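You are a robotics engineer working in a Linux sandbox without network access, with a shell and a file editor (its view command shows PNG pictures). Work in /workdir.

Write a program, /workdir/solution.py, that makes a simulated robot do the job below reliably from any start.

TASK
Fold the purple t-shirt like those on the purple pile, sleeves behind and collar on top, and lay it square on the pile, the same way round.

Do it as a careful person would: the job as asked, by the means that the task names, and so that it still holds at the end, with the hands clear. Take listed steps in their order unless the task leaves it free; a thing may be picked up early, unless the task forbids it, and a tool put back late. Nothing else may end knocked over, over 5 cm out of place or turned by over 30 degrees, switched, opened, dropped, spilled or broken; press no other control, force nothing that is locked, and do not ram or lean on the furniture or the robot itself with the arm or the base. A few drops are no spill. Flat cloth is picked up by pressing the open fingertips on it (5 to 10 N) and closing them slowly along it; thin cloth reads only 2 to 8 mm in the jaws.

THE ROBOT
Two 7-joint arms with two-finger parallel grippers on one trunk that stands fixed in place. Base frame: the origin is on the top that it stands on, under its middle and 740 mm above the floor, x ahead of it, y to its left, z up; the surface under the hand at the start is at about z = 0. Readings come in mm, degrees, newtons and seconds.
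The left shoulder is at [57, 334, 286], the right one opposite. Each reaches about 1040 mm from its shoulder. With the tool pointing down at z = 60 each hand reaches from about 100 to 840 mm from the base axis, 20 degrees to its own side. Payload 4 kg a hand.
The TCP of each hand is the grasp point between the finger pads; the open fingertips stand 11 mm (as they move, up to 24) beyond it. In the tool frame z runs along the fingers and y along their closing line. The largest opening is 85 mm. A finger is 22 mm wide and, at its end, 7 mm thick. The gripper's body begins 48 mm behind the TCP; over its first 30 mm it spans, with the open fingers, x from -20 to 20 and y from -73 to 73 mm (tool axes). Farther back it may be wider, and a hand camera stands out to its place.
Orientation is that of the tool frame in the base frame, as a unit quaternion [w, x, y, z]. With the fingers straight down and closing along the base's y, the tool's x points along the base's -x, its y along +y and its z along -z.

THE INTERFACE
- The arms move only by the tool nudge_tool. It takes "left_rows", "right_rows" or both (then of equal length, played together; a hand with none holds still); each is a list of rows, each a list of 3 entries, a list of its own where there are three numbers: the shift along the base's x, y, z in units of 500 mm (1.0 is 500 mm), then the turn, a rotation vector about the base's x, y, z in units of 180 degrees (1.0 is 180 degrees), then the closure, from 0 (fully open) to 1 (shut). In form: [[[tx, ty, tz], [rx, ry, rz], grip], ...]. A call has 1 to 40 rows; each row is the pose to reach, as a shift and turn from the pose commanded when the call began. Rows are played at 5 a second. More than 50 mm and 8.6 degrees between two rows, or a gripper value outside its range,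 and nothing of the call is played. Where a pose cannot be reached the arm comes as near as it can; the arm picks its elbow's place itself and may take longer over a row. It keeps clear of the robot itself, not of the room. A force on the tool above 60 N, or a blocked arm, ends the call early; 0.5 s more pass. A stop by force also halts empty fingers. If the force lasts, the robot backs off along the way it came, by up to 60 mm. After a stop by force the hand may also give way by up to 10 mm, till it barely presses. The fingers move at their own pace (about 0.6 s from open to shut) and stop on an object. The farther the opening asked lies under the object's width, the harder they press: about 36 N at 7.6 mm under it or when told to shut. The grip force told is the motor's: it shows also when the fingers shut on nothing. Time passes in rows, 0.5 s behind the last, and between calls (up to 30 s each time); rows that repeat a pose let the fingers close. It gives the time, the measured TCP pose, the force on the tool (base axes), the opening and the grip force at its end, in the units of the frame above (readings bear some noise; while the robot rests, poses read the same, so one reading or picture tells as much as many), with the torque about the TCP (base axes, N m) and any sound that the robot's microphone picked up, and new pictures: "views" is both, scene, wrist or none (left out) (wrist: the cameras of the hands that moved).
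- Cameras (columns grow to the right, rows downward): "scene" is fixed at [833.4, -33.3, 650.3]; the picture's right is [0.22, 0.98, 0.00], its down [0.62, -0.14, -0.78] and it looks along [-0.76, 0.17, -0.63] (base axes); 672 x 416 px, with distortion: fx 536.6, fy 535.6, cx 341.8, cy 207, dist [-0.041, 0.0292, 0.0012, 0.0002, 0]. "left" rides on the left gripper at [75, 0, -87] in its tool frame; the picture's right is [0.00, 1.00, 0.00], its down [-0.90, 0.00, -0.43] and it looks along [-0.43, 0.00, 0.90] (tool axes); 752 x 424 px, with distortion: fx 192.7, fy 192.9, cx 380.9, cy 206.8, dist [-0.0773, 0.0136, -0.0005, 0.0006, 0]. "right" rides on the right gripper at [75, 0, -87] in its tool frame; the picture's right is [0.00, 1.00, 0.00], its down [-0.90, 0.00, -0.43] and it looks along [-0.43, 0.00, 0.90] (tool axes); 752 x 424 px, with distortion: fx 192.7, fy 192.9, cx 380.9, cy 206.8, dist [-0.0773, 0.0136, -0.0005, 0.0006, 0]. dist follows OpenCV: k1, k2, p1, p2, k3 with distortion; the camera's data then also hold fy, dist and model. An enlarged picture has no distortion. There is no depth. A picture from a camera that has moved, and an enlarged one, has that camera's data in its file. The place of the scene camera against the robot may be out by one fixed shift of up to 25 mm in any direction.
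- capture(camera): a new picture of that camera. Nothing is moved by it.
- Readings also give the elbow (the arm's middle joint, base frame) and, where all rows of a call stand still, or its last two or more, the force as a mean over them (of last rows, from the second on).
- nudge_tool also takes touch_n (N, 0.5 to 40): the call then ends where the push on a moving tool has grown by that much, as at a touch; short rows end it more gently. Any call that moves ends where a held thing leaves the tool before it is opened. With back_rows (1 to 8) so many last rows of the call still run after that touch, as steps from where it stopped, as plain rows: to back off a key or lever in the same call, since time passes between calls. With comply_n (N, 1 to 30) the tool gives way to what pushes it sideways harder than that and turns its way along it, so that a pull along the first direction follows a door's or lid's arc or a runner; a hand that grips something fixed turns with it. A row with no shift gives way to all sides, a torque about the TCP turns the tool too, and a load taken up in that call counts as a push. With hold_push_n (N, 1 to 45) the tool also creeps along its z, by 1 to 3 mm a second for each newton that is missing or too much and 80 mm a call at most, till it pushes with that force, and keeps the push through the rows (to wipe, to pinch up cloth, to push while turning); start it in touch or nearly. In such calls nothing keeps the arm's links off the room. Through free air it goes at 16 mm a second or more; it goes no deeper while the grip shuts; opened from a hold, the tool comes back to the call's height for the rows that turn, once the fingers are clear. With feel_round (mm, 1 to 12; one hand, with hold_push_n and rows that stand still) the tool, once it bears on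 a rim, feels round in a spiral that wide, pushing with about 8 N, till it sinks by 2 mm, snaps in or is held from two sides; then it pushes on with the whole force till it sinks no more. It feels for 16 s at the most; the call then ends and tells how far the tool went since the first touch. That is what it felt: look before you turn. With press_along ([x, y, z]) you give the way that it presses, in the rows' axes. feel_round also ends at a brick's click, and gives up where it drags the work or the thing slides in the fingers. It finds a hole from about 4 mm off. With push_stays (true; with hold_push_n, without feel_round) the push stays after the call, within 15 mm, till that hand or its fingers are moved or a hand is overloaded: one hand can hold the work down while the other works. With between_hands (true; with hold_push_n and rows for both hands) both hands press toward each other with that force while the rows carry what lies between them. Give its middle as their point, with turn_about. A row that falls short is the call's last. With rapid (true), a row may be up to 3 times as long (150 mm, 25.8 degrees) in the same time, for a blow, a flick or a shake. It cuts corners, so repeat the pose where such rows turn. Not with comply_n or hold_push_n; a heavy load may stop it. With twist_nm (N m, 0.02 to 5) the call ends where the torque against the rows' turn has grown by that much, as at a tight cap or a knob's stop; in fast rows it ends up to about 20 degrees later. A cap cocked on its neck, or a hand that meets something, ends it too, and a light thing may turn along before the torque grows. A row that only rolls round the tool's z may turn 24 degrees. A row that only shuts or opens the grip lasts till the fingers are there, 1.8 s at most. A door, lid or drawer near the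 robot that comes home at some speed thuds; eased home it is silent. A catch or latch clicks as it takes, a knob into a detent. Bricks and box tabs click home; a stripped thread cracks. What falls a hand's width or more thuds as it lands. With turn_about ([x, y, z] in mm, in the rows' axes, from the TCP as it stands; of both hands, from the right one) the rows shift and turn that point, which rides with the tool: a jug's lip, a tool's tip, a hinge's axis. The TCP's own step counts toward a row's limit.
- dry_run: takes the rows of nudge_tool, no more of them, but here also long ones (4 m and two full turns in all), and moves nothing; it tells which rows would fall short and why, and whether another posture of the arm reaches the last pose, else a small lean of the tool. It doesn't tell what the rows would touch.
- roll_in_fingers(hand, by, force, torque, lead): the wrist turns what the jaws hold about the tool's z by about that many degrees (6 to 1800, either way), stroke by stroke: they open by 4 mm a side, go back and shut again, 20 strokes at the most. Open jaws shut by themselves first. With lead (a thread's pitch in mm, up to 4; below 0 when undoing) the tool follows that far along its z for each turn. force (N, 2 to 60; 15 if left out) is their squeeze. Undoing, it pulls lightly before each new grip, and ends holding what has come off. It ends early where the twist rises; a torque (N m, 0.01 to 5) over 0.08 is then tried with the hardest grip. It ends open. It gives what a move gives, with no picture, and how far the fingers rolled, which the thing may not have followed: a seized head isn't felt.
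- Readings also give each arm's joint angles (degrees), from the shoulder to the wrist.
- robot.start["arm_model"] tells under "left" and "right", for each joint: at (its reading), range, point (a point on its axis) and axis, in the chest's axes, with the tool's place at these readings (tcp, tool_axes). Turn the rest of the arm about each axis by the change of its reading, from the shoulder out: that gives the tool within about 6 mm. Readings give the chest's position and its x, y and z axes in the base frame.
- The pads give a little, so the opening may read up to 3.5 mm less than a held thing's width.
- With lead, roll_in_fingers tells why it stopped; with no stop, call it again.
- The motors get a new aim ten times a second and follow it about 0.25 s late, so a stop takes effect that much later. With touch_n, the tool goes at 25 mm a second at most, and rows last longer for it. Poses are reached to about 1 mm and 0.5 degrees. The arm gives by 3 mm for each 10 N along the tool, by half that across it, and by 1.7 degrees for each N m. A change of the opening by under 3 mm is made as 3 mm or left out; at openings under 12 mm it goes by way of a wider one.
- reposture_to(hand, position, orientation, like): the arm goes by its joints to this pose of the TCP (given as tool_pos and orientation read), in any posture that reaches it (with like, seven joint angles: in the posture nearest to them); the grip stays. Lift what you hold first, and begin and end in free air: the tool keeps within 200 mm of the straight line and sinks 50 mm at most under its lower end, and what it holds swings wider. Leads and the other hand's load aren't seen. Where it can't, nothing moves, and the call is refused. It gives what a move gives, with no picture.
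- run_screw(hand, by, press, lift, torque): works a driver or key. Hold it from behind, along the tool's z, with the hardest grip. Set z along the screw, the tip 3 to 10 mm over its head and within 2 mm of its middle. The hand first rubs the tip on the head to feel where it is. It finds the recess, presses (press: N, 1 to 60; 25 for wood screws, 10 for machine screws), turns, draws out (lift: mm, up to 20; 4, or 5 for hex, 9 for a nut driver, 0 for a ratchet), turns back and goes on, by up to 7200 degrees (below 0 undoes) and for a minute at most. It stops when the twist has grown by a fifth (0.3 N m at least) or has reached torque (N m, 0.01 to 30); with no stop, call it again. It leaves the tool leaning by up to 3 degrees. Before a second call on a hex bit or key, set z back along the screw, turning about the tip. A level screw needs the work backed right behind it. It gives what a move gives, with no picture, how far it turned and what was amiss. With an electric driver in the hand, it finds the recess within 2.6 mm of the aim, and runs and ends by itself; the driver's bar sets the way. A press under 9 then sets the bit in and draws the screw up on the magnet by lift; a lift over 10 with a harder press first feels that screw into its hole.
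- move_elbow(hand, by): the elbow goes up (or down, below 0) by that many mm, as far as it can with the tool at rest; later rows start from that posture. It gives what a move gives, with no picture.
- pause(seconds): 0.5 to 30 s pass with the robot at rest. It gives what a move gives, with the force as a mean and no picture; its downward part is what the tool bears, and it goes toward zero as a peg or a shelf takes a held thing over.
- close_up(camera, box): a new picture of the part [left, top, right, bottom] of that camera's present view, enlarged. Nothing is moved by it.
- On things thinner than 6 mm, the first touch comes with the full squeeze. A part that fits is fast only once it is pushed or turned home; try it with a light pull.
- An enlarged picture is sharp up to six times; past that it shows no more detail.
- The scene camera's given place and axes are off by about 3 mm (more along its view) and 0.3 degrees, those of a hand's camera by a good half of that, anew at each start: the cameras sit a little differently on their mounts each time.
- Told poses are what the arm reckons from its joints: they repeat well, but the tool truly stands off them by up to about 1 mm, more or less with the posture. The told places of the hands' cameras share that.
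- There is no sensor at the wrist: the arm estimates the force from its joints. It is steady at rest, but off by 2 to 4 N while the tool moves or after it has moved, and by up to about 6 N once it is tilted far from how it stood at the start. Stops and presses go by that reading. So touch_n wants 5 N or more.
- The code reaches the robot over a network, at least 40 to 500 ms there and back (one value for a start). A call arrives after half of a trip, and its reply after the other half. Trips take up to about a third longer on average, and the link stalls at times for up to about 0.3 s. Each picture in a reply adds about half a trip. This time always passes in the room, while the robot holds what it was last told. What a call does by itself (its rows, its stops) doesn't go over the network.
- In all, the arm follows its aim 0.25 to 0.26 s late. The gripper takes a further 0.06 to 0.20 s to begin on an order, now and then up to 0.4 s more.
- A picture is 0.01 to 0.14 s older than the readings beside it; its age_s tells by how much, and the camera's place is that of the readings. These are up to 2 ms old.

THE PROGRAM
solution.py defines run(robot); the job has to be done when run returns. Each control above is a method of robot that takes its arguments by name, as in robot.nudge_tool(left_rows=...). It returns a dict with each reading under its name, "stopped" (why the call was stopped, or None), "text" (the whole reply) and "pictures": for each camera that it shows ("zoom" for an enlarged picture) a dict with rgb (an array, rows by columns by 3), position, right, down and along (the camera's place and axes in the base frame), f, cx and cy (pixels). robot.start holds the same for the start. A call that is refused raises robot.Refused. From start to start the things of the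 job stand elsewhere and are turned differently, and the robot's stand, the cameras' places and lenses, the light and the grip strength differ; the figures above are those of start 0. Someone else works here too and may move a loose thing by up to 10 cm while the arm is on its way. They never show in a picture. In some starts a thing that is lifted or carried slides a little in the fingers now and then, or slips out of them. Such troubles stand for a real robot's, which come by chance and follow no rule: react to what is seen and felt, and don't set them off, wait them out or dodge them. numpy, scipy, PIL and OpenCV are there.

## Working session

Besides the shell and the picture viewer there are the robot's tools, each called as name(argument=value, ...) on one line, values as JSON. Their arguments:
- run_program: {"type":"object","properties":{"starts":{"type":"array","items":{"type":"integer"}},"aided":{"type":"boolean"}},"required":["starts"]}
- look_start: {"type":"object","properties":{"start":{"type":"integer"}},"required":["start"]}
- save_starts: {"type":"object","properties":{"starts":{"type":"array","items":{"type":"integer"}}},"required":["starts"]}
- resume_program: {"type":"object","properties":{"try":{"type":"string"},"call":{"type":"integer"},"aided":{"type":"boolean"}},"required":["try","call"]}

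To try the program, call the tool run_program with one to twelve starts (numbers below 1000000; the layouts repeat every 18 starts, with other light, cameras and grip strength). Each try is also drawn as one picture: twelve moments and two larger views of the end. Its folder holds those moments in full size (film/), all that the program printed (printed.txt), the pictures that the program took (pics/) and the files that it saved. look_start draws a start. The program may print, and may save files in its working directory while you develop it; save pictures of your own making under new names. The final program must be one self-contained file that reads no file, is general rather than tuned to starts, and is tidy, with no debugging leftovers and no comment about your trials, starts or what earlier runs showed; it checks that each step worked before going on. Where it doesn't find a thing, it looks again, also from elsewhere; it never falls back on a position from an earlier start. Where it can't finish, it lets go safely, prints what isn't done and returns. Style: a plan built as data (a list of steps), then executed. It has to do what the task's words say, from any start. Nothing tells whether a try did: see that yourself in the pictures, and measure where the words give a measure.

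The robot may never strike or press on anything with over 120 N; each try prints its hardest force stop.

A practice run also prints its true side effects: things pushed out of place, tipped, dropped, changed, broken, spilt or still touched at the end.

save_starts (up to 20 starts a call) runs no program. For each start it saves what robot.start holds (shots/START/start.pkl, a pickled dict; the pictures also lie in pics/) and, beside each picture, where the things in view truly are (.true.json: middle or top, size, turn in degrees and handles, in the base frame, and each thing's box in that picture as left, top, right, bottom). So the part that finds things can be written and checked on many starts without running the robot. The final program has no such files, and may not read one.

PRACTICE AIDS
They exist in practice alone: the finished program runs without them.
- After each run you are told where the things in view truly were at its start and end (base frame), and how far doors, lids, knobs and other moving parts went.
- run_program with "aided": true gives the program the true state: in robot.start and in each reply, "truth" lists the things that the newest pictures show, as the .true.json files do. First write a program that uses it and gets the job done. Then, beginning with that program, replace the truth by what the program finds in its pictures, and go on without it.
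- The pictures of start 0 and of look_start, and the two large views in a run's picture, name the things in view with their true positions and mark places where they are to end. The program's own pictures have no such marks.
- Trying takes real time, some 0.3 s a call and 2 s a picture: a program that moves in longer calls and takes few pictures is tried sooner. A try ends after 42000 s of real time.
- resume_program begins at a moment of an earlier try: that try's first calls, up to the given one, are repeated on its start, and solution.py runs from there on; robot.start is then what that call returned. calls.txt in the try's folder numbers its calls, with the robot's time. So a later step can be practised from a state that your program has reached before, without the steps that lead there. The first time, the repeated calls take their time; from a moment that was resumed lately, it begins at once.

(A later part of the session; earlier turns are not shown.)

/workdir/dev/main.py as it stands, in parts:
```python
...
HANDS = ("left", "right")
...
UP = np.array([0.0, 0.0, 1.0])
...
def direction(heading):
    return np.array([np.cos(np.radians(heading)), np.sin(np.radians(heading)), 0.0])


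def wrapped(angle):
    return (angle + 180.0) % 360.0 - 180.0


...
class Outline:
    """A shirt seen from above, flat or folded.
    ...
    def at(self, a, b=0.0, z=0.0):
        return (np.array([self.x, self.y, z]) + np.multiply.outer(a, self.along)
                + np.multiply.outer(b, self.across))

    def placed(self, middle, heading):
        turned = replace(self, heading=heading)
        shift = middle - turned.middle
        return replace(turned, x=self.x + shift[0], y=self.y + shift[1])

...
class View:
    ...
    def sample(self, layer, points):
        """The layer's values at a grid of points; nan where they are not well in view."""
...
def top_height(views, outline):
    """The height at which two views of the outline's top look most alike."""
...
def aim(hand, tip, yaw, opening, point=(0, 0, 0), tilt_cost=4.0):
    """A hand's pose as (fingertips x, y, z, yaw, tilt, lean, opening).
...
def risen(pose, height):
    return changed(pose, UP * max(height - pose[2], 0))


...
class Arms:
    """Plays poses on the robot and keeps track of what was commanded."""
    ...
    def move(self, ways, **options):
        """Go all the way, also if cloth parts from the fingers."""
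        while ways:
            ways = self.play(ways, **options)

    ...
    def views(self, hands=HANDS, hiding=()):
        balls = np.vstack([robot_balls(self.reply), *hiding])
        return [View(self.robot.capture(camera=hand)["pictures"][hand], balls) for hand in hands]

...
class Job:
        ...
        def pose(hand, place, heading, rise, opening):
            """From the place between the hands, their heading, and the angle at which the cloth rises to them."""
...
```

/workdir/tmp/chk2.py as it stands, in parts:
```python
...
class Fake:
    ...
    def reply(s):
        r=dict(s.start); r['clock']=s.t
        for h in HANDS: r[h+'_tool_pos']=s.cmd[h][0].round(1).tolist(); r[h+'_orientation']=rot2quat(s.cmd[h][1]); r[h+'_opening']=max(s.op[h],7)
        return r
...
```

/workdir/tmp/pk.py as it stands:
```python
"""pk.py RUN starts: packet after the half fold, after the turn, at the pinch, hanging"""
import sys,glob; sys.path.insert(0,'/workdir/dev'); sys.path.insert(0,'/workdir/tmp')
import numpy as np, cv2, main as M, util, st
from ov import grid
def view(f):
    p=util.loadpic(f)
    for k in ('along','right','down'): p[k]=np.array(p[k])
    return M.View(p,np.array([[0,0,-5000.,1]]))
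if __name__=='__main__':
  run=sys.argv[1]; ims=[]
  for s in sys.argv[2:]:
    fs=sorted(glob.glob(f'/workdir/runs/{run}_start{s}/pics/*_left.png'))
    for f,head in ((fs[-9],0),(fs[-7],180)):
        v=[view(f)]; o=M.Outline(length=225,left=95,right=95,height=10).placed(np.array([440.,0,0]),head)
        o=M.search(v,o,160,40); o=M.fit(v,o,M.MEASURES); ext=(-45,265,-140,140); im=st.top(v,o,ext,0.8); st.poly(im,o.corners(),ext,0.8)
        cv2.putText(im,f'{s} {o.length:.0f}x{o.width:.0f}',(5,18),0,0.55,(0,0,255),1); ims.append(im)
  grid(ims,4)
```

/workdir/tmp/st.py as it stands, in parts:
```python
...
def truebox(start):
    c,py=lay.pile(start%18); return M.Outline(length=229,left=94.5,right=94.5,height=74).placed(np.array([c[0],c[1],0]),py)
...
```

View /workdir/tmp/m.png

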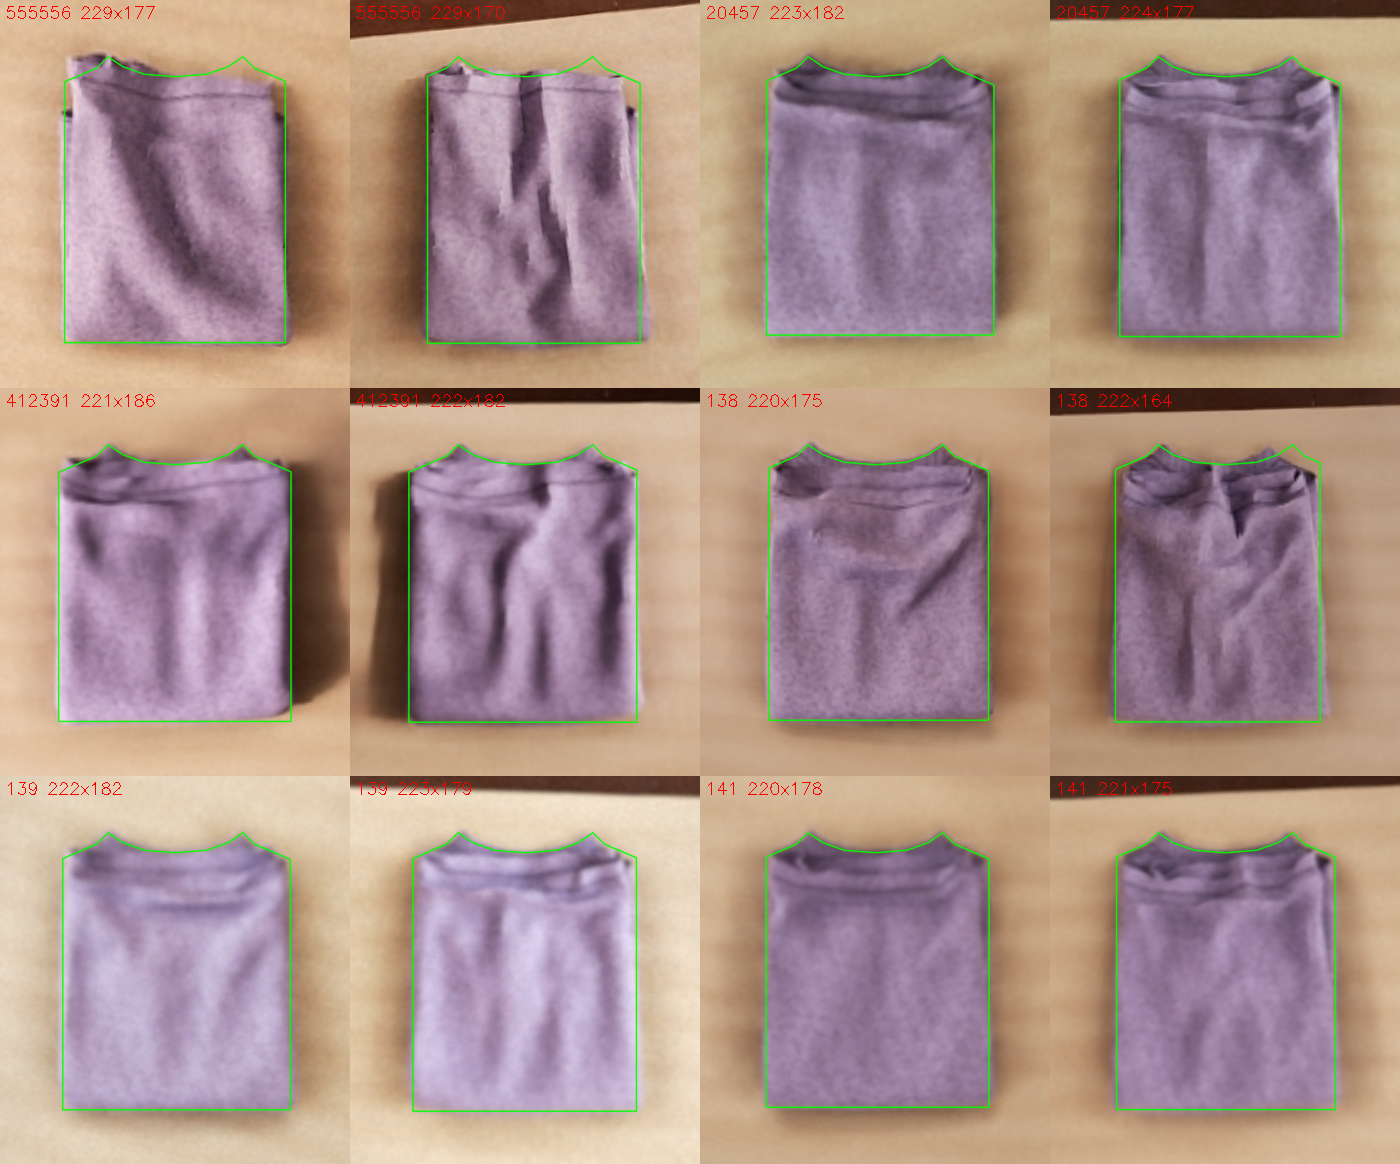

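```bash
cd /workdir && python3 - <<'EOF'
import cv2,glob,numpy as np
d='/workdir/runs/015_start555556/pics/'
e='/workdir/runs/014_start130/pics/'
print(sorted(x.split('/')[-1] for x in glob.glob(e+'*.png')))
rows=[np.hstack([cv2.imread(d+a+'_left.png'),cv2.imread(d+b+'_right.png')]) for a,b in (('073','074'),('081','082'))]
L=sorted(glob.glob(e+'*_left.png')); R=sorted(glob.glob(e+'*_right.png'))
rows.append(np.hstack([cv2.imread(L[-10]),cv2.imread(R[-3])]))
cv2.imwrite('/workdir/tmp/m.png',np.vstack(rows))
EOF
sed -n 55,80p runs/015_start555556/calls.txt; cat dev/log.py
```

```text
['000_left.png', '000_right.png', '000_scene.png', '007_left.png', '008_right.png', '013_left.png', '018_left.png', '025_left.png', '026_right.png', '039_left.png', '040_right.png', '046_right.png', '047_left.png', '060_left.png', '061_right.png', '068_left.png', '069_right.png', '076_left.png', '077_right.png', '091_left.png', '096_left.png', '106_left.png', '111_left.png', '116_left.png', '122_left.png', '123_right.png', '129_left.png', '130_right.png', '142_left.png', '146_left.png']
55 139.0 s nudge_tool
56 141.6 s nudge_tool
57 143.5 s nudge_tool
58 145.4 s nudge_tool
59 149.0 s nudge_tool
60 149.5 s capture
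61 150.2 s capture
62 153.5 s nudge_tool
63 156.0 s nudge_tool
64 157.8 s nudge_tool
65 160.1 s nudge_tool
66 166.0 s reposture_to
67 177.1 s reposture_to
68 178.4 s nudge_tool
69 179.8 s nudge_tool
70 181.6 s reposture_to
71 183.9 s nudge_tool
72 184.3 s capture
73 186.9 s nudge_tool
74 195.4 s reposture_to
75 197.6 s nudge_tool
76 198.0 s capture
77 200.3 s nudge_tool
78 202.2 s nudge_tool
79 205.7 s nudge_tool
80 209.2 s nudge_tool


# ---- dev: log what is seen and felt
import pickle, time
run_plan = run
def run(robot):
    t0=time.time(); dump=[]; log=open('log.txt','w'); stage=['']
    def L(*a): print(round(time.time()-t0),*a,file=log,flush=True)
    def O(o): return None if o is None else ' '.join(f'{k}={v:.1f}' for k,v in vars(o).items() if v is not None)
    truth=[None]; cap0=robot.capture
    class Spy:
        def __getattr__(s,k): return getattr(robot,k)
        def capture(s,**k):
            r=cap0(**k); truth.append(r.get('truth')); return r
    views0=Arms.views
    def views(s,hands=HANDS,hiding=()):
        v=views0(s,hands,hiding); L('  views',len(dump),list(hands))
        if stage[0] in ('is_on_pile','square_up') and jobs[0].pile:
            p=v[0].picture; P=jobs[0].pile; d=np.array([P.at(a,b,70) for a in (-35,255) for b in (-125,125)])-p['position']
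            u=np.stack([d@p['right'],d@p['down']],1)/(d@p['along'])[:,None]*p['f']+(p['cx'],p['cy'])
            try: pickle.dump(robot.close_up(camera='left',box=[int(x) for x in (*np.maximum(u.min(0),0),*np.minimum(u.max(0),(751,423)))])['pictures']['zoom'],open(f'z{len(dump):02d}.pkl','wb'))
            except Exception as e: L('zoom',e)
        pickle.dump(([x.picture for x in v],{k:x for k,x in s.reply.items() if k!='pictures'},stage[0],vars(jobs[0].shirt) if jobs[0].shirt else None,vars(jobs[0].pile) if jobs[0].pile else None,truth[-len(v):]),open(f'v{len(dump):02d}.pkl','wb')); dump.append(0); return v
    Arms.views=views
    play0=Arms.play
    def play(s,ways,**options):
        c=s.reply['clock']
        try: return play0(s,ways,**options)
        finally:
            r=s.reply; n=len(next(iter(ways.values())))
            L('  play',n,options or '','t',round(r['clock'],1),'late',round(r['clock']-c-.2*n,1),r['stopped'] or '',*[f"{h[0]} {np.round(w[-1]).astype(int).tolist()} err {np.round(s.measured(h)[:3]-w[-1][:3],1).tolist()} op {s.opening(h)} F {np.round(r[h+'_wrist_force']).astype(int).tolist()}" for h,w in ways.items()])
    Arms.play=play
    jobs=[]; init0=Job.__init__
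    def init(s,r): init0(s,r); jobs.append(s)
    Job.__init__=init
    def wrap(f):
        if f is None: return None
        def g(job,*a):
            stage[0]=f.__name__+str(a or ''); L(stage[0])
            try: return f(job,*a)
            except Exception as e: L('  EXC',repr(e)); raise
            finally: L('  => shirt',O(job.shirt),'| pile',O(job.pile))
        return g
    PLAN[:]=[replace(s,**{k:wrap(v) for k,v in vars(s).items() if callable(v)}) for s in PLAN]
    run_plan(Spy())
    print('end',O(jobs[0].shirt),'real',round(time.time()-t0))
```

View /workdir/tmp/m.png

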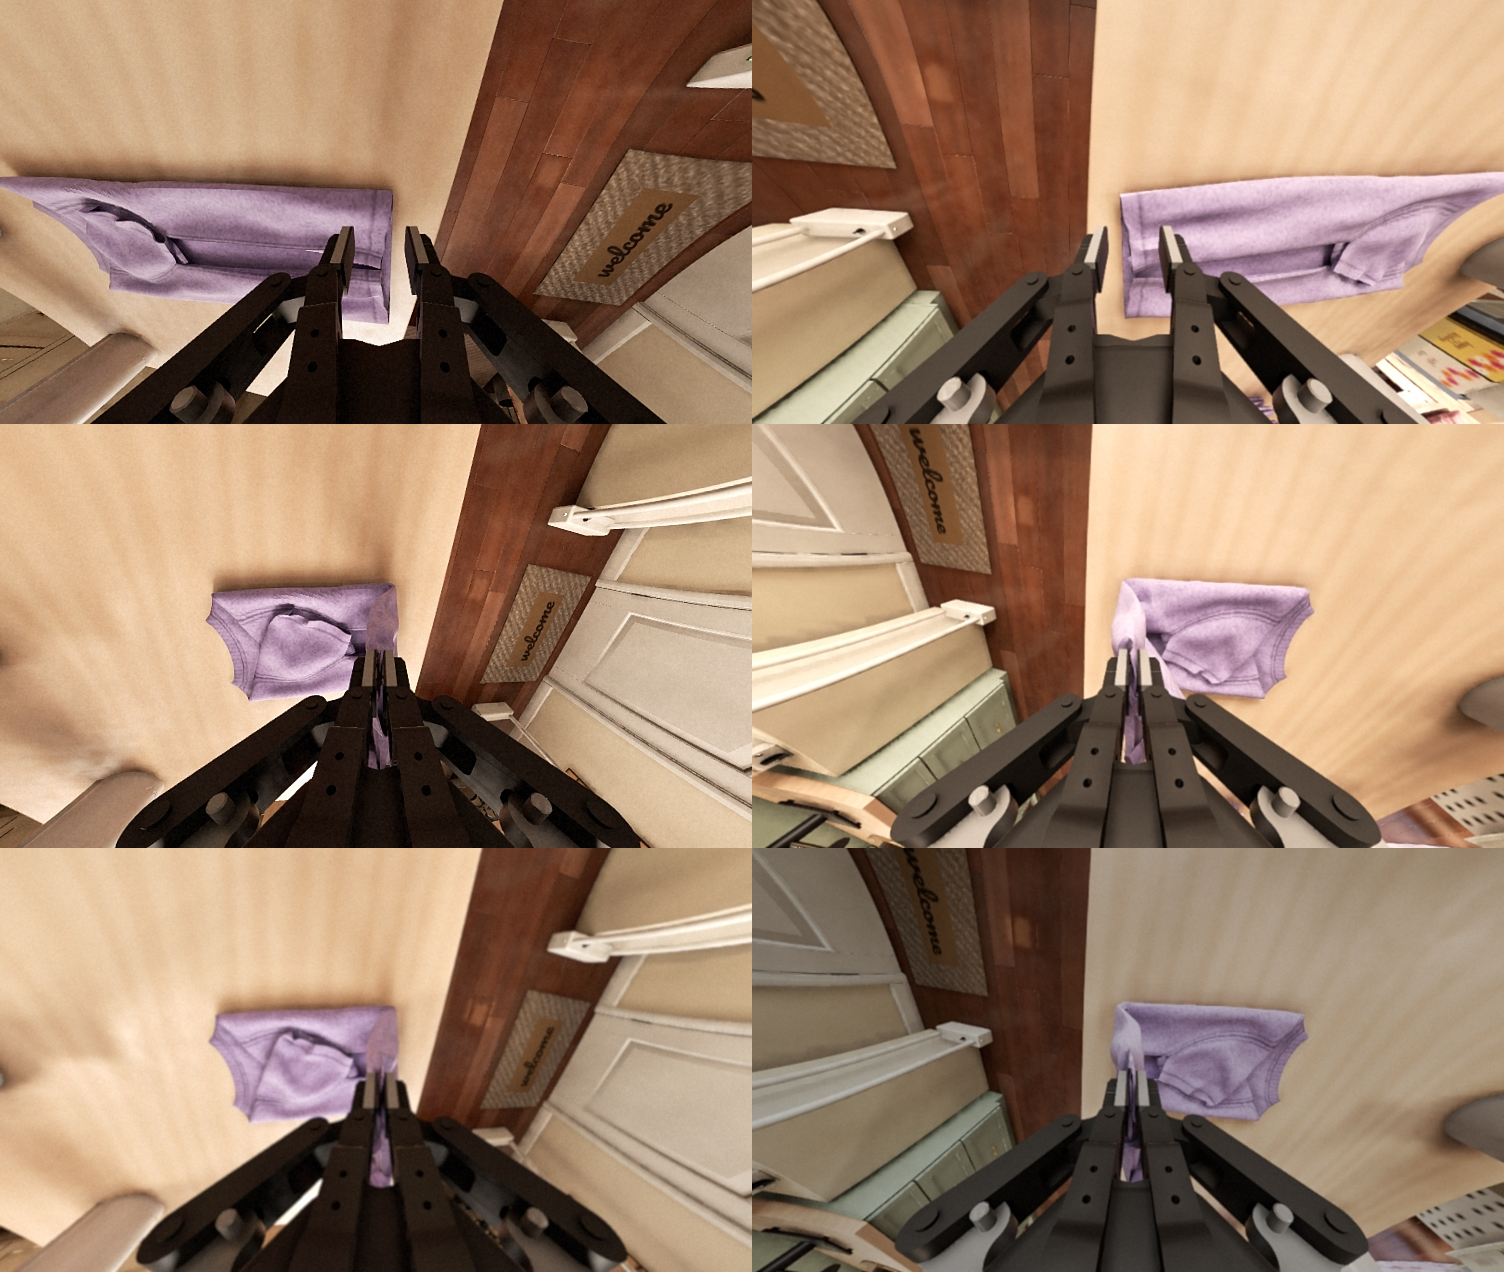

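```bash
cd /workdir && cp dev/main.py dev/main_v5.py && cat > tmp/fm.py <<'EOF'
import sys,glob; sys.path.insert(0,'/workdir/dev'); sys.path.insert(0,'/workdir/tmp')
import numpy as np, cv2, main as M, st
from dataclasses import replace
from pk import view
def front(v,layer,o,margin=0):
    a,b=np.meshgrid(np.arange(-90.0-margin,91+margin,2),np.arange(-60.0-margin,61+margin,2))
    x=v.sample(layer,o.at(a+o.length/2,b+o.centre_line,o.height)); return np.nan_to_num(x,nan=np.nanmedian(x)).astype('f4')
def hp(x,s): x=np.log(x+10); return x-cv2.GaussianBlur(x,(0,0),s)
for d in sorted(glob.glob('/workdir/runs/01[45]_start*')):
    n=int(d.split('start')[-1]); fs=sorted(glob.glob(d+'/pics/*_left.png'))
    p,e,k=view(fs[-5]),view(fs[-1]),view(fs[-7]); P=replace(st.truebox(n),height=61)
    z=M.top_height([view(fs[-2]),e],P); T=replace(P,height=z)
    K=M.Outline(length=225,left=95,right=95,height=20).placed(M.PACKET_SPOT,180)
    out=[]
    for name,f in (('light',lambda v,o,m:front(v,v.light,o,m)),('purple',lambda v,o,m:front(v,v.purple,o,m)),('hp',lambda v,o,m:hp(front(v,v.light,o,m),10))):
        t=f(p,P,0); r=[]
        for v,o in ((e,T),(e,T.placed(T.middle,T.heading+180)),(k,K)):
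            s=cv2.matchTemplate(f(v,o,50),t,cv2.TM_CCOEFF_NORMED); _,sc,_,pl=cv2.minMaxLoc(s); r.append((sc,2*np.array(pl)-50))
        out.append('%s %.2f %-9s rev %.2f back %.2f'%(name,r[0][0],r[0][1],r[1][0],r[2][0]))
    print('%6d'%n,z,' | '.join(out))
EOF
python3 tmp/fm.py
cat > dev/exp_rel.py <<'EOF'


def run(robot):
    arms = Arms(robot)
    start = {h: arms.pose[h].copy() for h in HANDS}
    heading = wrapped(start["left"][3] - 270)
    along = direction(heading)
    print({h: np.round(p, 1).tolist() for h, p in start.items()}, [arms.opening(h) for h in HANDS])

    def ways(points, opening):
        return {h: [aim(h, start[h][:3] * (1, 1, 0) + a * along + z * UP, start[h][3], opening, swing * along)
                    for a, z, swing in points] for h in HANDS}

    def say(n):
        print(n, [(round(arms.opening(h), 1), np.round(arms.reply[h + "_wrist_force"], 1).tolist()) for h in HANDS])

    say("start"); arms.views()
    for points, opening in STEPS:
        arms.move(ways(points, opening)); say(points); arms.views()
    arms.move({h: [risen(arms.pose[h], 190)] for h in HANDS}); arms.views()
EOF
(cat dev/main.py dev/exp_rel.py; echo 'STEPS=[([(0,27,22)],16),([(-4,29,22),(-20,29,16)],28),([(-38,29,10)],28),([(-40,72,10)],28)]') > solution.py
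```

```text
   126 87.0 light 0.84 [-10   4] rev 0.27 back 0.34 | purple 0.94 [-10   4] rev 0.74 back 0.35 | hp 0.57 [-10   4] rev 0.28 back 0.28
   127 86.0 light 0.90 [-2 12]   rev 0.49 back 0.40 | purple 0.95 [ 0 12]   rev 0.75 back 0.31 | hp 0.75 [-2 14]   rev 0.38 back 0.25
   128 88.0 light 0.84 [0 4]     rev 0.27 back 0.33 | purple 0.96 [0 2]     rev 0.65 back 0.36 | hp 0.59 [0 4]     rev 0.24 back 0.32
   129 84.0 light 0.94 [ 0 10]   rev 0.34 back 0.47 | purple 0.96 [ 2 10]   rev 0.74 back 0.34 | hp 0.74 [ 0 10]   rev 0.34 back 0.23
   130 87.0 light 0.87 [-2  8]   rev 0.21 back 0.28 | purple 0.96 [0 8]     rev 0.72 back 0.20 | hp 0.71 [-2  8]   rev 0.32 back 0.26
   131 84.0 light 0.93 [-10   8] rev 0.28 back 0.52 | purple 0.97 [-8  8]   rev 0.75 back 0.09 | hp 0.73 [-8  8]   rev 0.29 back 0.23
   132 88.0 light 0.89 [ 0 12]   rev 0.32 back 0.37 | purple 0.95 [ 2 12]   rev 0.77 back 0.36 | hp 0.63 [ 0 10]   rev 0.29 back 0.21
   133 88.0 light 0.92 [-12   4] rev 0.31 back 0.48 | purple 0.95 [-12   4] rev 0.69 back 0.34 | hp 0.70 [-12   4] rev 0.34 back 0.27
   134 90.0 light 0.89 [-10  14] rev 0.40 back 0.38 | purple 0.89 [-6 14]   rev 0.75 back 0.32 | hp 0.61 [-8 16]   rev 0.28 back 0.28
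   135 83.0 light 0.89 [-8  6]   rev 0.41 back 0.33 | purple 0.93 [-8  6]   rev 0.70 back 0.22 | hp 0.71 [-8  6]   rev 0.33 back 0.32
   136 85.0 light 0.89 [-10   4] rev 0.45 back 0.41 | purple 0.96 [-10   4] rev 0.75 back 0.08 | hp 0.75 [-10   4] rev 0.37 back 0.23
   137 83.0 light 0.72 [-14  10] rev 0.44 back 0.37 | purple 0.93 [-12   8] rev 0.77 back 0.27 | hp 0.46 [-14   8] rev 0.33 back 0.36
  1232 83.0 light 0.91 [ 0 12]   rev 0.26 back 0.34 | purple 0.96 [ 0 12]   rev 0.68 back 0.18 | hp 0.76 [ 0 10]   rev 0.28 back 0.28
   138 86.0 light 0.87 [-8  8]   rev 0.30 back 0.42 | purple 0.94 [-6  8]   rev 0.74 back 0.26 | hp 0.69 [-8  8]   rev 0.29 back 0.27
   139 82.0 light 0.85 [-8 -2]   rev 0.47 back 0.45 | purple 0.96 [-8  0]   rev 0.72 back 0.44 | hp 0.72 [-8 -2]   rev 0.34 back 0.32
   140 87.0 light 0.89 [-10   4] rev 0.21 back 0.31 | purple 0.93 [-8  4]   rev 0.72 back 0.18 | hp 0.64 [-8  4]   rev 0.29 back 0.31
   141 84.0 light 0.94 [-20   2] rev 0.43 back 0.60 | purple 0.93 [-18   2] rev 0.76 back 0.34 | hp 0.77 [-20   2] rev 0.36 back 0.24
   142 89.0 light 0.90 [-2 12]   rev 0.40 back 0.57 | purple 0.91 [ 2 12]   rev 0.72 back 0.37 | hp 0.63 [ 0 12]   rev 0.29 back 0.27
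   143 86.0 light 0.86 [-12   4] rev 0.40 back 0.35 | purple 0.95 [-10   4] rev 0.74 back 0.24 | hp 0.70 [-12   2] rev 0.38 back 0.23
 20457 87.0 light 0.85 [-4  4]   rev 0.34 back 0.50 | purple 0.90 [-2  4]   rev 0.76 back 0.31 | hp 0.60 [-4  4]   rev 0.30 back 0.32
300008 84.0 light 0.82 [-4  4]   rev 0.36 back 0.26 | purple 0.96 [-4  4]   rev 0.73 back 0.35 | hp 0.62 [-4  4]   rev 0.35 back 0.27
412391 87.0 light 0.58 [-14   4] rev 0.55 back 0.43 | purple 0.92 [-10   0] rev 0.77 back 0.26 | hp 0.44 [-12   2] rev 0.33 back 0.33
555556 92.0 light 0.80 [12  6]   rev 0.13 back 0.34 | purple 0.95 [12  6]   rev 0.60 back 0.09 | hp 0.52 [12  6]   rev 0.29 back 0.20
987653 89.0 light 0.93 [-4  6]   rev 0.40 back 0.53 | purple 0.96 [-2  6]   rev 0.74 back 0.23 | hp 0.76 [-2  6]   rev 0.32 back 0.22
```

resume_program(try="015_start555556", call=62)

```text
start 555556: the program ran to its end; ended at 171 s after 17 calls; force stops 0; side effects: none; picture: runs/016_start555556/film.png
truly, at the start (base frame, mm): purple t-shirt middle [338.0, -5.0, 2.0], its own corners (two of the hem, then the upper outer ends) [[548.0, 188.0, 2.0], [587.0, -143.0, 2.0], [253.0, -269.0, 3.0], [194.0, 233.0, 3.0]], the middle of its top edge [137.0, -28.0, 2.0], 100% lying open; folded purple t-shirt middle [298.0, 510.0, 52.0], turned 79.0 degrees; folded purple t-shirt middle [292.0, 514.0, 31.0], turned 80.0 degrees; folded purple t-shirt middle [299.0, 518.0, 10.0], turned 78.0 degrees
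truly, at the end (base frame, mm): purple t-shirt middle [398.0, 9.0, 14.0], its own corners (two of the hem, then the upper outer ends) [[285.0, 14.0, 2.0], [272.0, -60.0, 2.0], [379.0, 69.0, 10.0], [392.0, -29.0, 11.0]], the middle of its top edge [302.0, -7.0, 2.0], 27% lying open
{'left': [315.3, 66.2, 24.1, 277.7, 21.7, -0.3, 0.0], 'right': [334.3, -66.1, 24.4, -262.1, -21.9, -0.0, 0.0]} [3.5, 4.7]
start [(3.5, [-0.2, -1.7, 1.6]), (4.7, [1.0, 1.1, 1.6])]
[(0, 27, 22)] [(15.6, [-0.6, -2.5, -0.2]), (16.0, [0.4, 0.6, -0.1])]
[(-4, 29, 22), (-20, 29, 16)] [(27.7, [1.4, -0.8, 0.7]), (28.1, [1.7, 1.7, 0.7])]
[(-38, 29, 10)] [(27.7, [1.5, -1.4, 0.7]), (28.1, [2.0, 1.3, 1.0])]
[(-40, 72, 10)] [(27.7, [-0.3, -1.5, 0.5]), (28.1, [2.1, 2.0, -0.5])]
```

```bash
cd /workdir && cat > tmp/rel.py <<'EOF'
import cv2,glob,numpy as np,sys
d=sys.argv[1]
L=sorted(glob.glob(d+'/pics/*_left.png')); R=sorted(glob.glob(d+'/pics/*_right.png'))
n=int(sys.argv[2]); L,R=L[-n:],R[-n:]; print(L)
def c(f): return cv2.resize(cv2.imread(f)[70:330,220:560],None,fx=1.45,fy=1.45,interpolation=cv2.INTER_CUBIC)
ims=[c(f) for f in L]+[c(f) for f in R]
k=3
while len(ims)%k: ims.append(np.zeros_like(ims[0]))
cv2.imwrite('/workdir/tmp/m.png',np.vstack([np.hstack(ims[i:i+k]) for i in range(0,len(ims),k)]))
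EOF
python3 tmp/rel.py runs/016_start555556 6
```

```text
['runs/016_start555556/pics/086_left.png', 'runs/016_start555556/pics/089_left.png', 'runs/016_start555556/pics/092_left.png', 'runs/016_start555556/pics/096_left.png', 'runs/016_start555556/pics/099_left.png', 'runs/016_start555556/pics/102_left.png']
```

View /workdir/tmp/m.png

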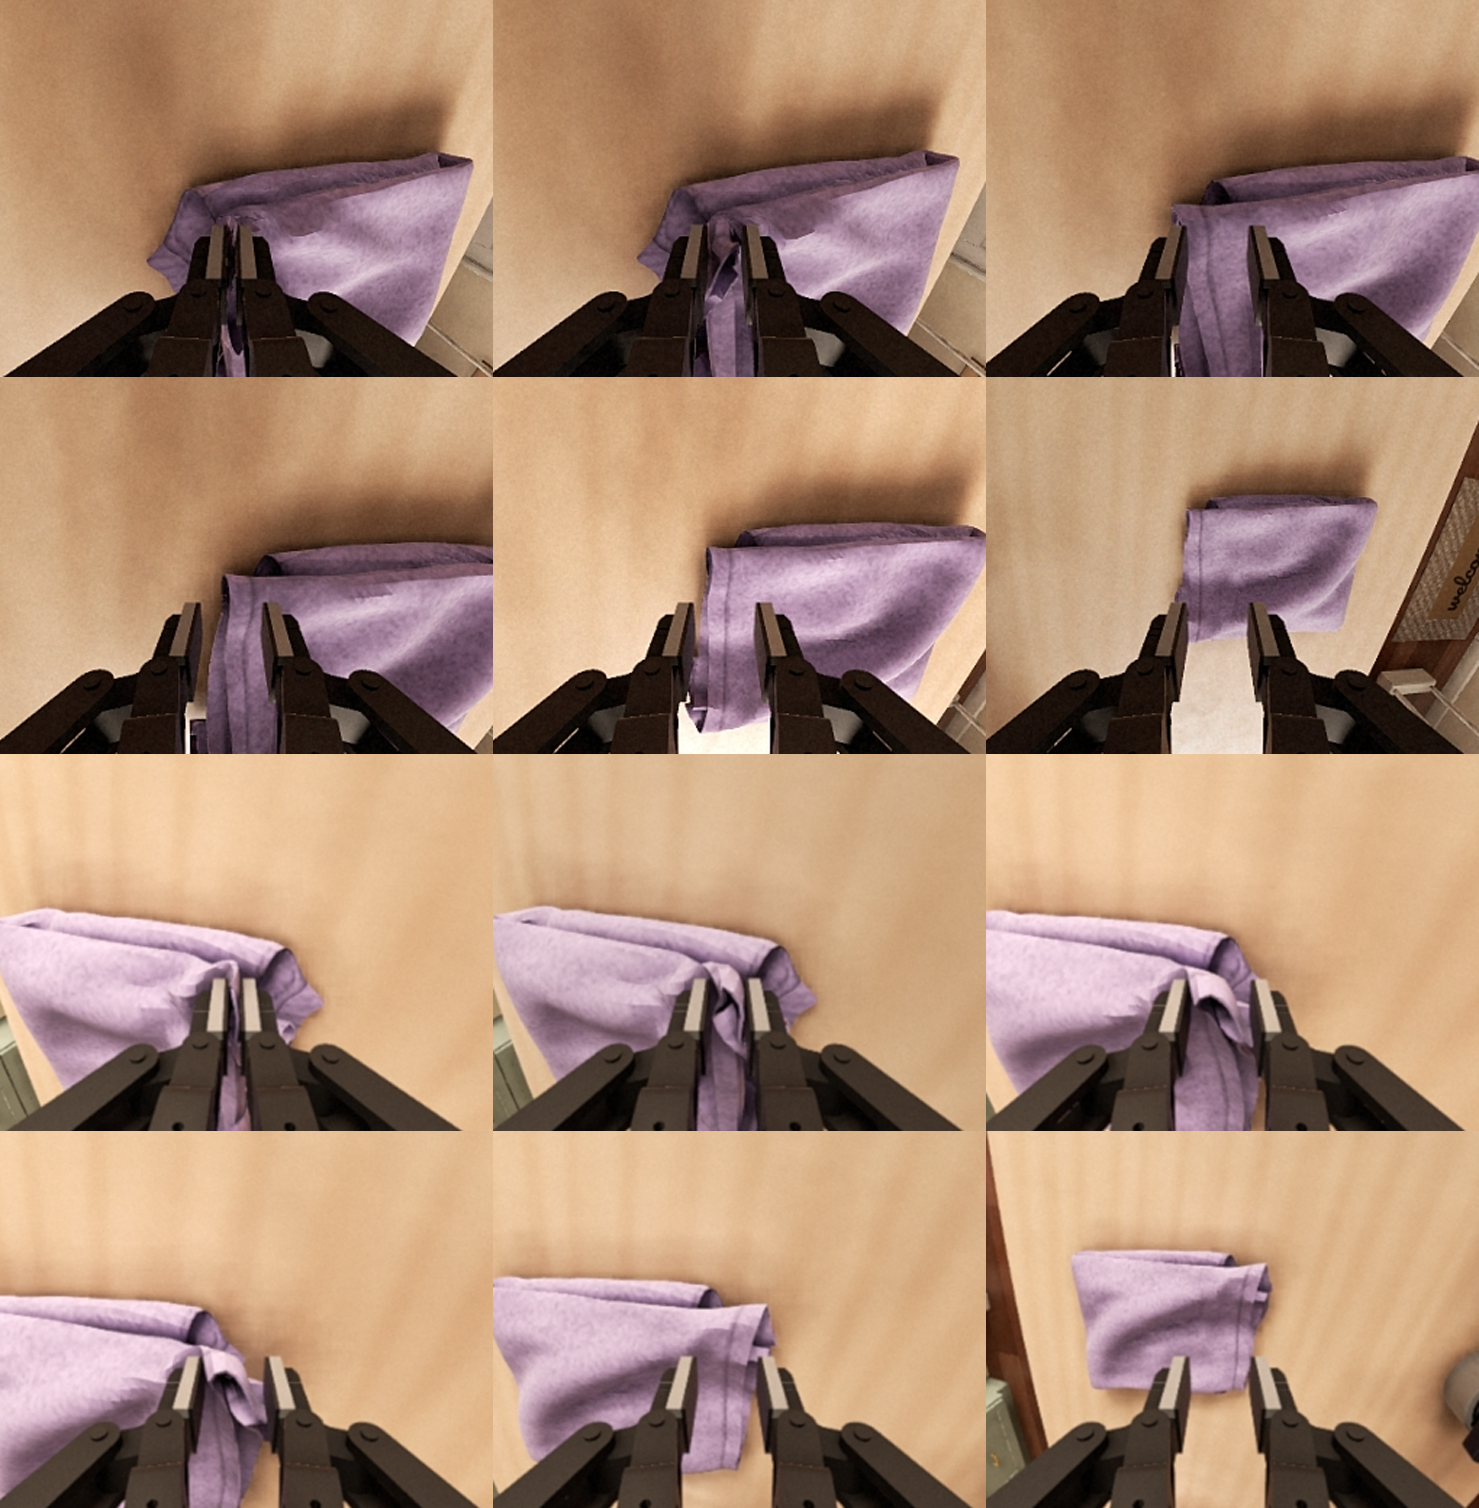

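```bash
cd /workdir && (cat dev/main.py dev/exp_rel.py; echo 'STEPS=[([(0,27,22)],16),([(-4,29,22),(-20,29,16),(-32,40,10),(-36,72,10)],28)]') > solution.py
```

```text
(no output)
```

resume_program(try="015_start555556", call=62)

```text
start 555556: the program ran to its end; ended at 165 s after 11 calls; force stops 0; side effects: none; picture: runs/017_start555556/film.png
truly, at the start (base frame, mm): purple t-shirt middle [338.0, -5.0, 2.0], its own corners (two of the hem, then the upper outer ends) [[548.0, 188.0, 2.0], [587.0, -143.0, 2.0], [253.0, -269.0, 3.0], [194.0, 233.0, 3.0]], the middle of its top edge [137.0, -28.0, 2.0], 100% lying open; folded purple t-shirt middle [298.0, 510.0, 52.0], turned 79.0 degrees; folded purple t-shirt middle [292.0, 514.0, 31.0], turned 80.0 degrees; folded purple t-shirt middle [299.0, 518.0, 10.0], turned 78.0 degrees
truly, at the end (base frame, mm): purple t-shirt middle [399.0, 10.0, 13.0], its own corners (two of the hem, then the upper outer ends) [[285.0, 14.0, 2.0], [278.0, -59.0, 2.0], [379.0, 69.0, 10.0], [392.0, -29.0, 11.0]], the middle of its top edge [302.0, -7.0, 2.0], 27% lying open
{'left': [315.3, 66.2, 24.1, 277.7, 21.7, -0.3, 0.0], 'right': [334.3, -66.1, 24.4, -262.1, -21.9, -0.0, 0.0]} [3.5, 4.7]
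start [(3.5, [-0.2, -1.7, 1.6]), (4.7, [1.0, 1.1, 1.6])]
[(0, 27, 22)] [(15.6, [-0.4, -2.1, -0.2]), (16.0, [0.4, 0.5, -0.1])]
[(-4, 29, 22), (-20, 29, 16), (-32, 40, 10), (-36, 72, 10)] [(27.7, [0.7, -1.2, -0.7]), (28.1, [0.4, 2.3, 0.7])]
```

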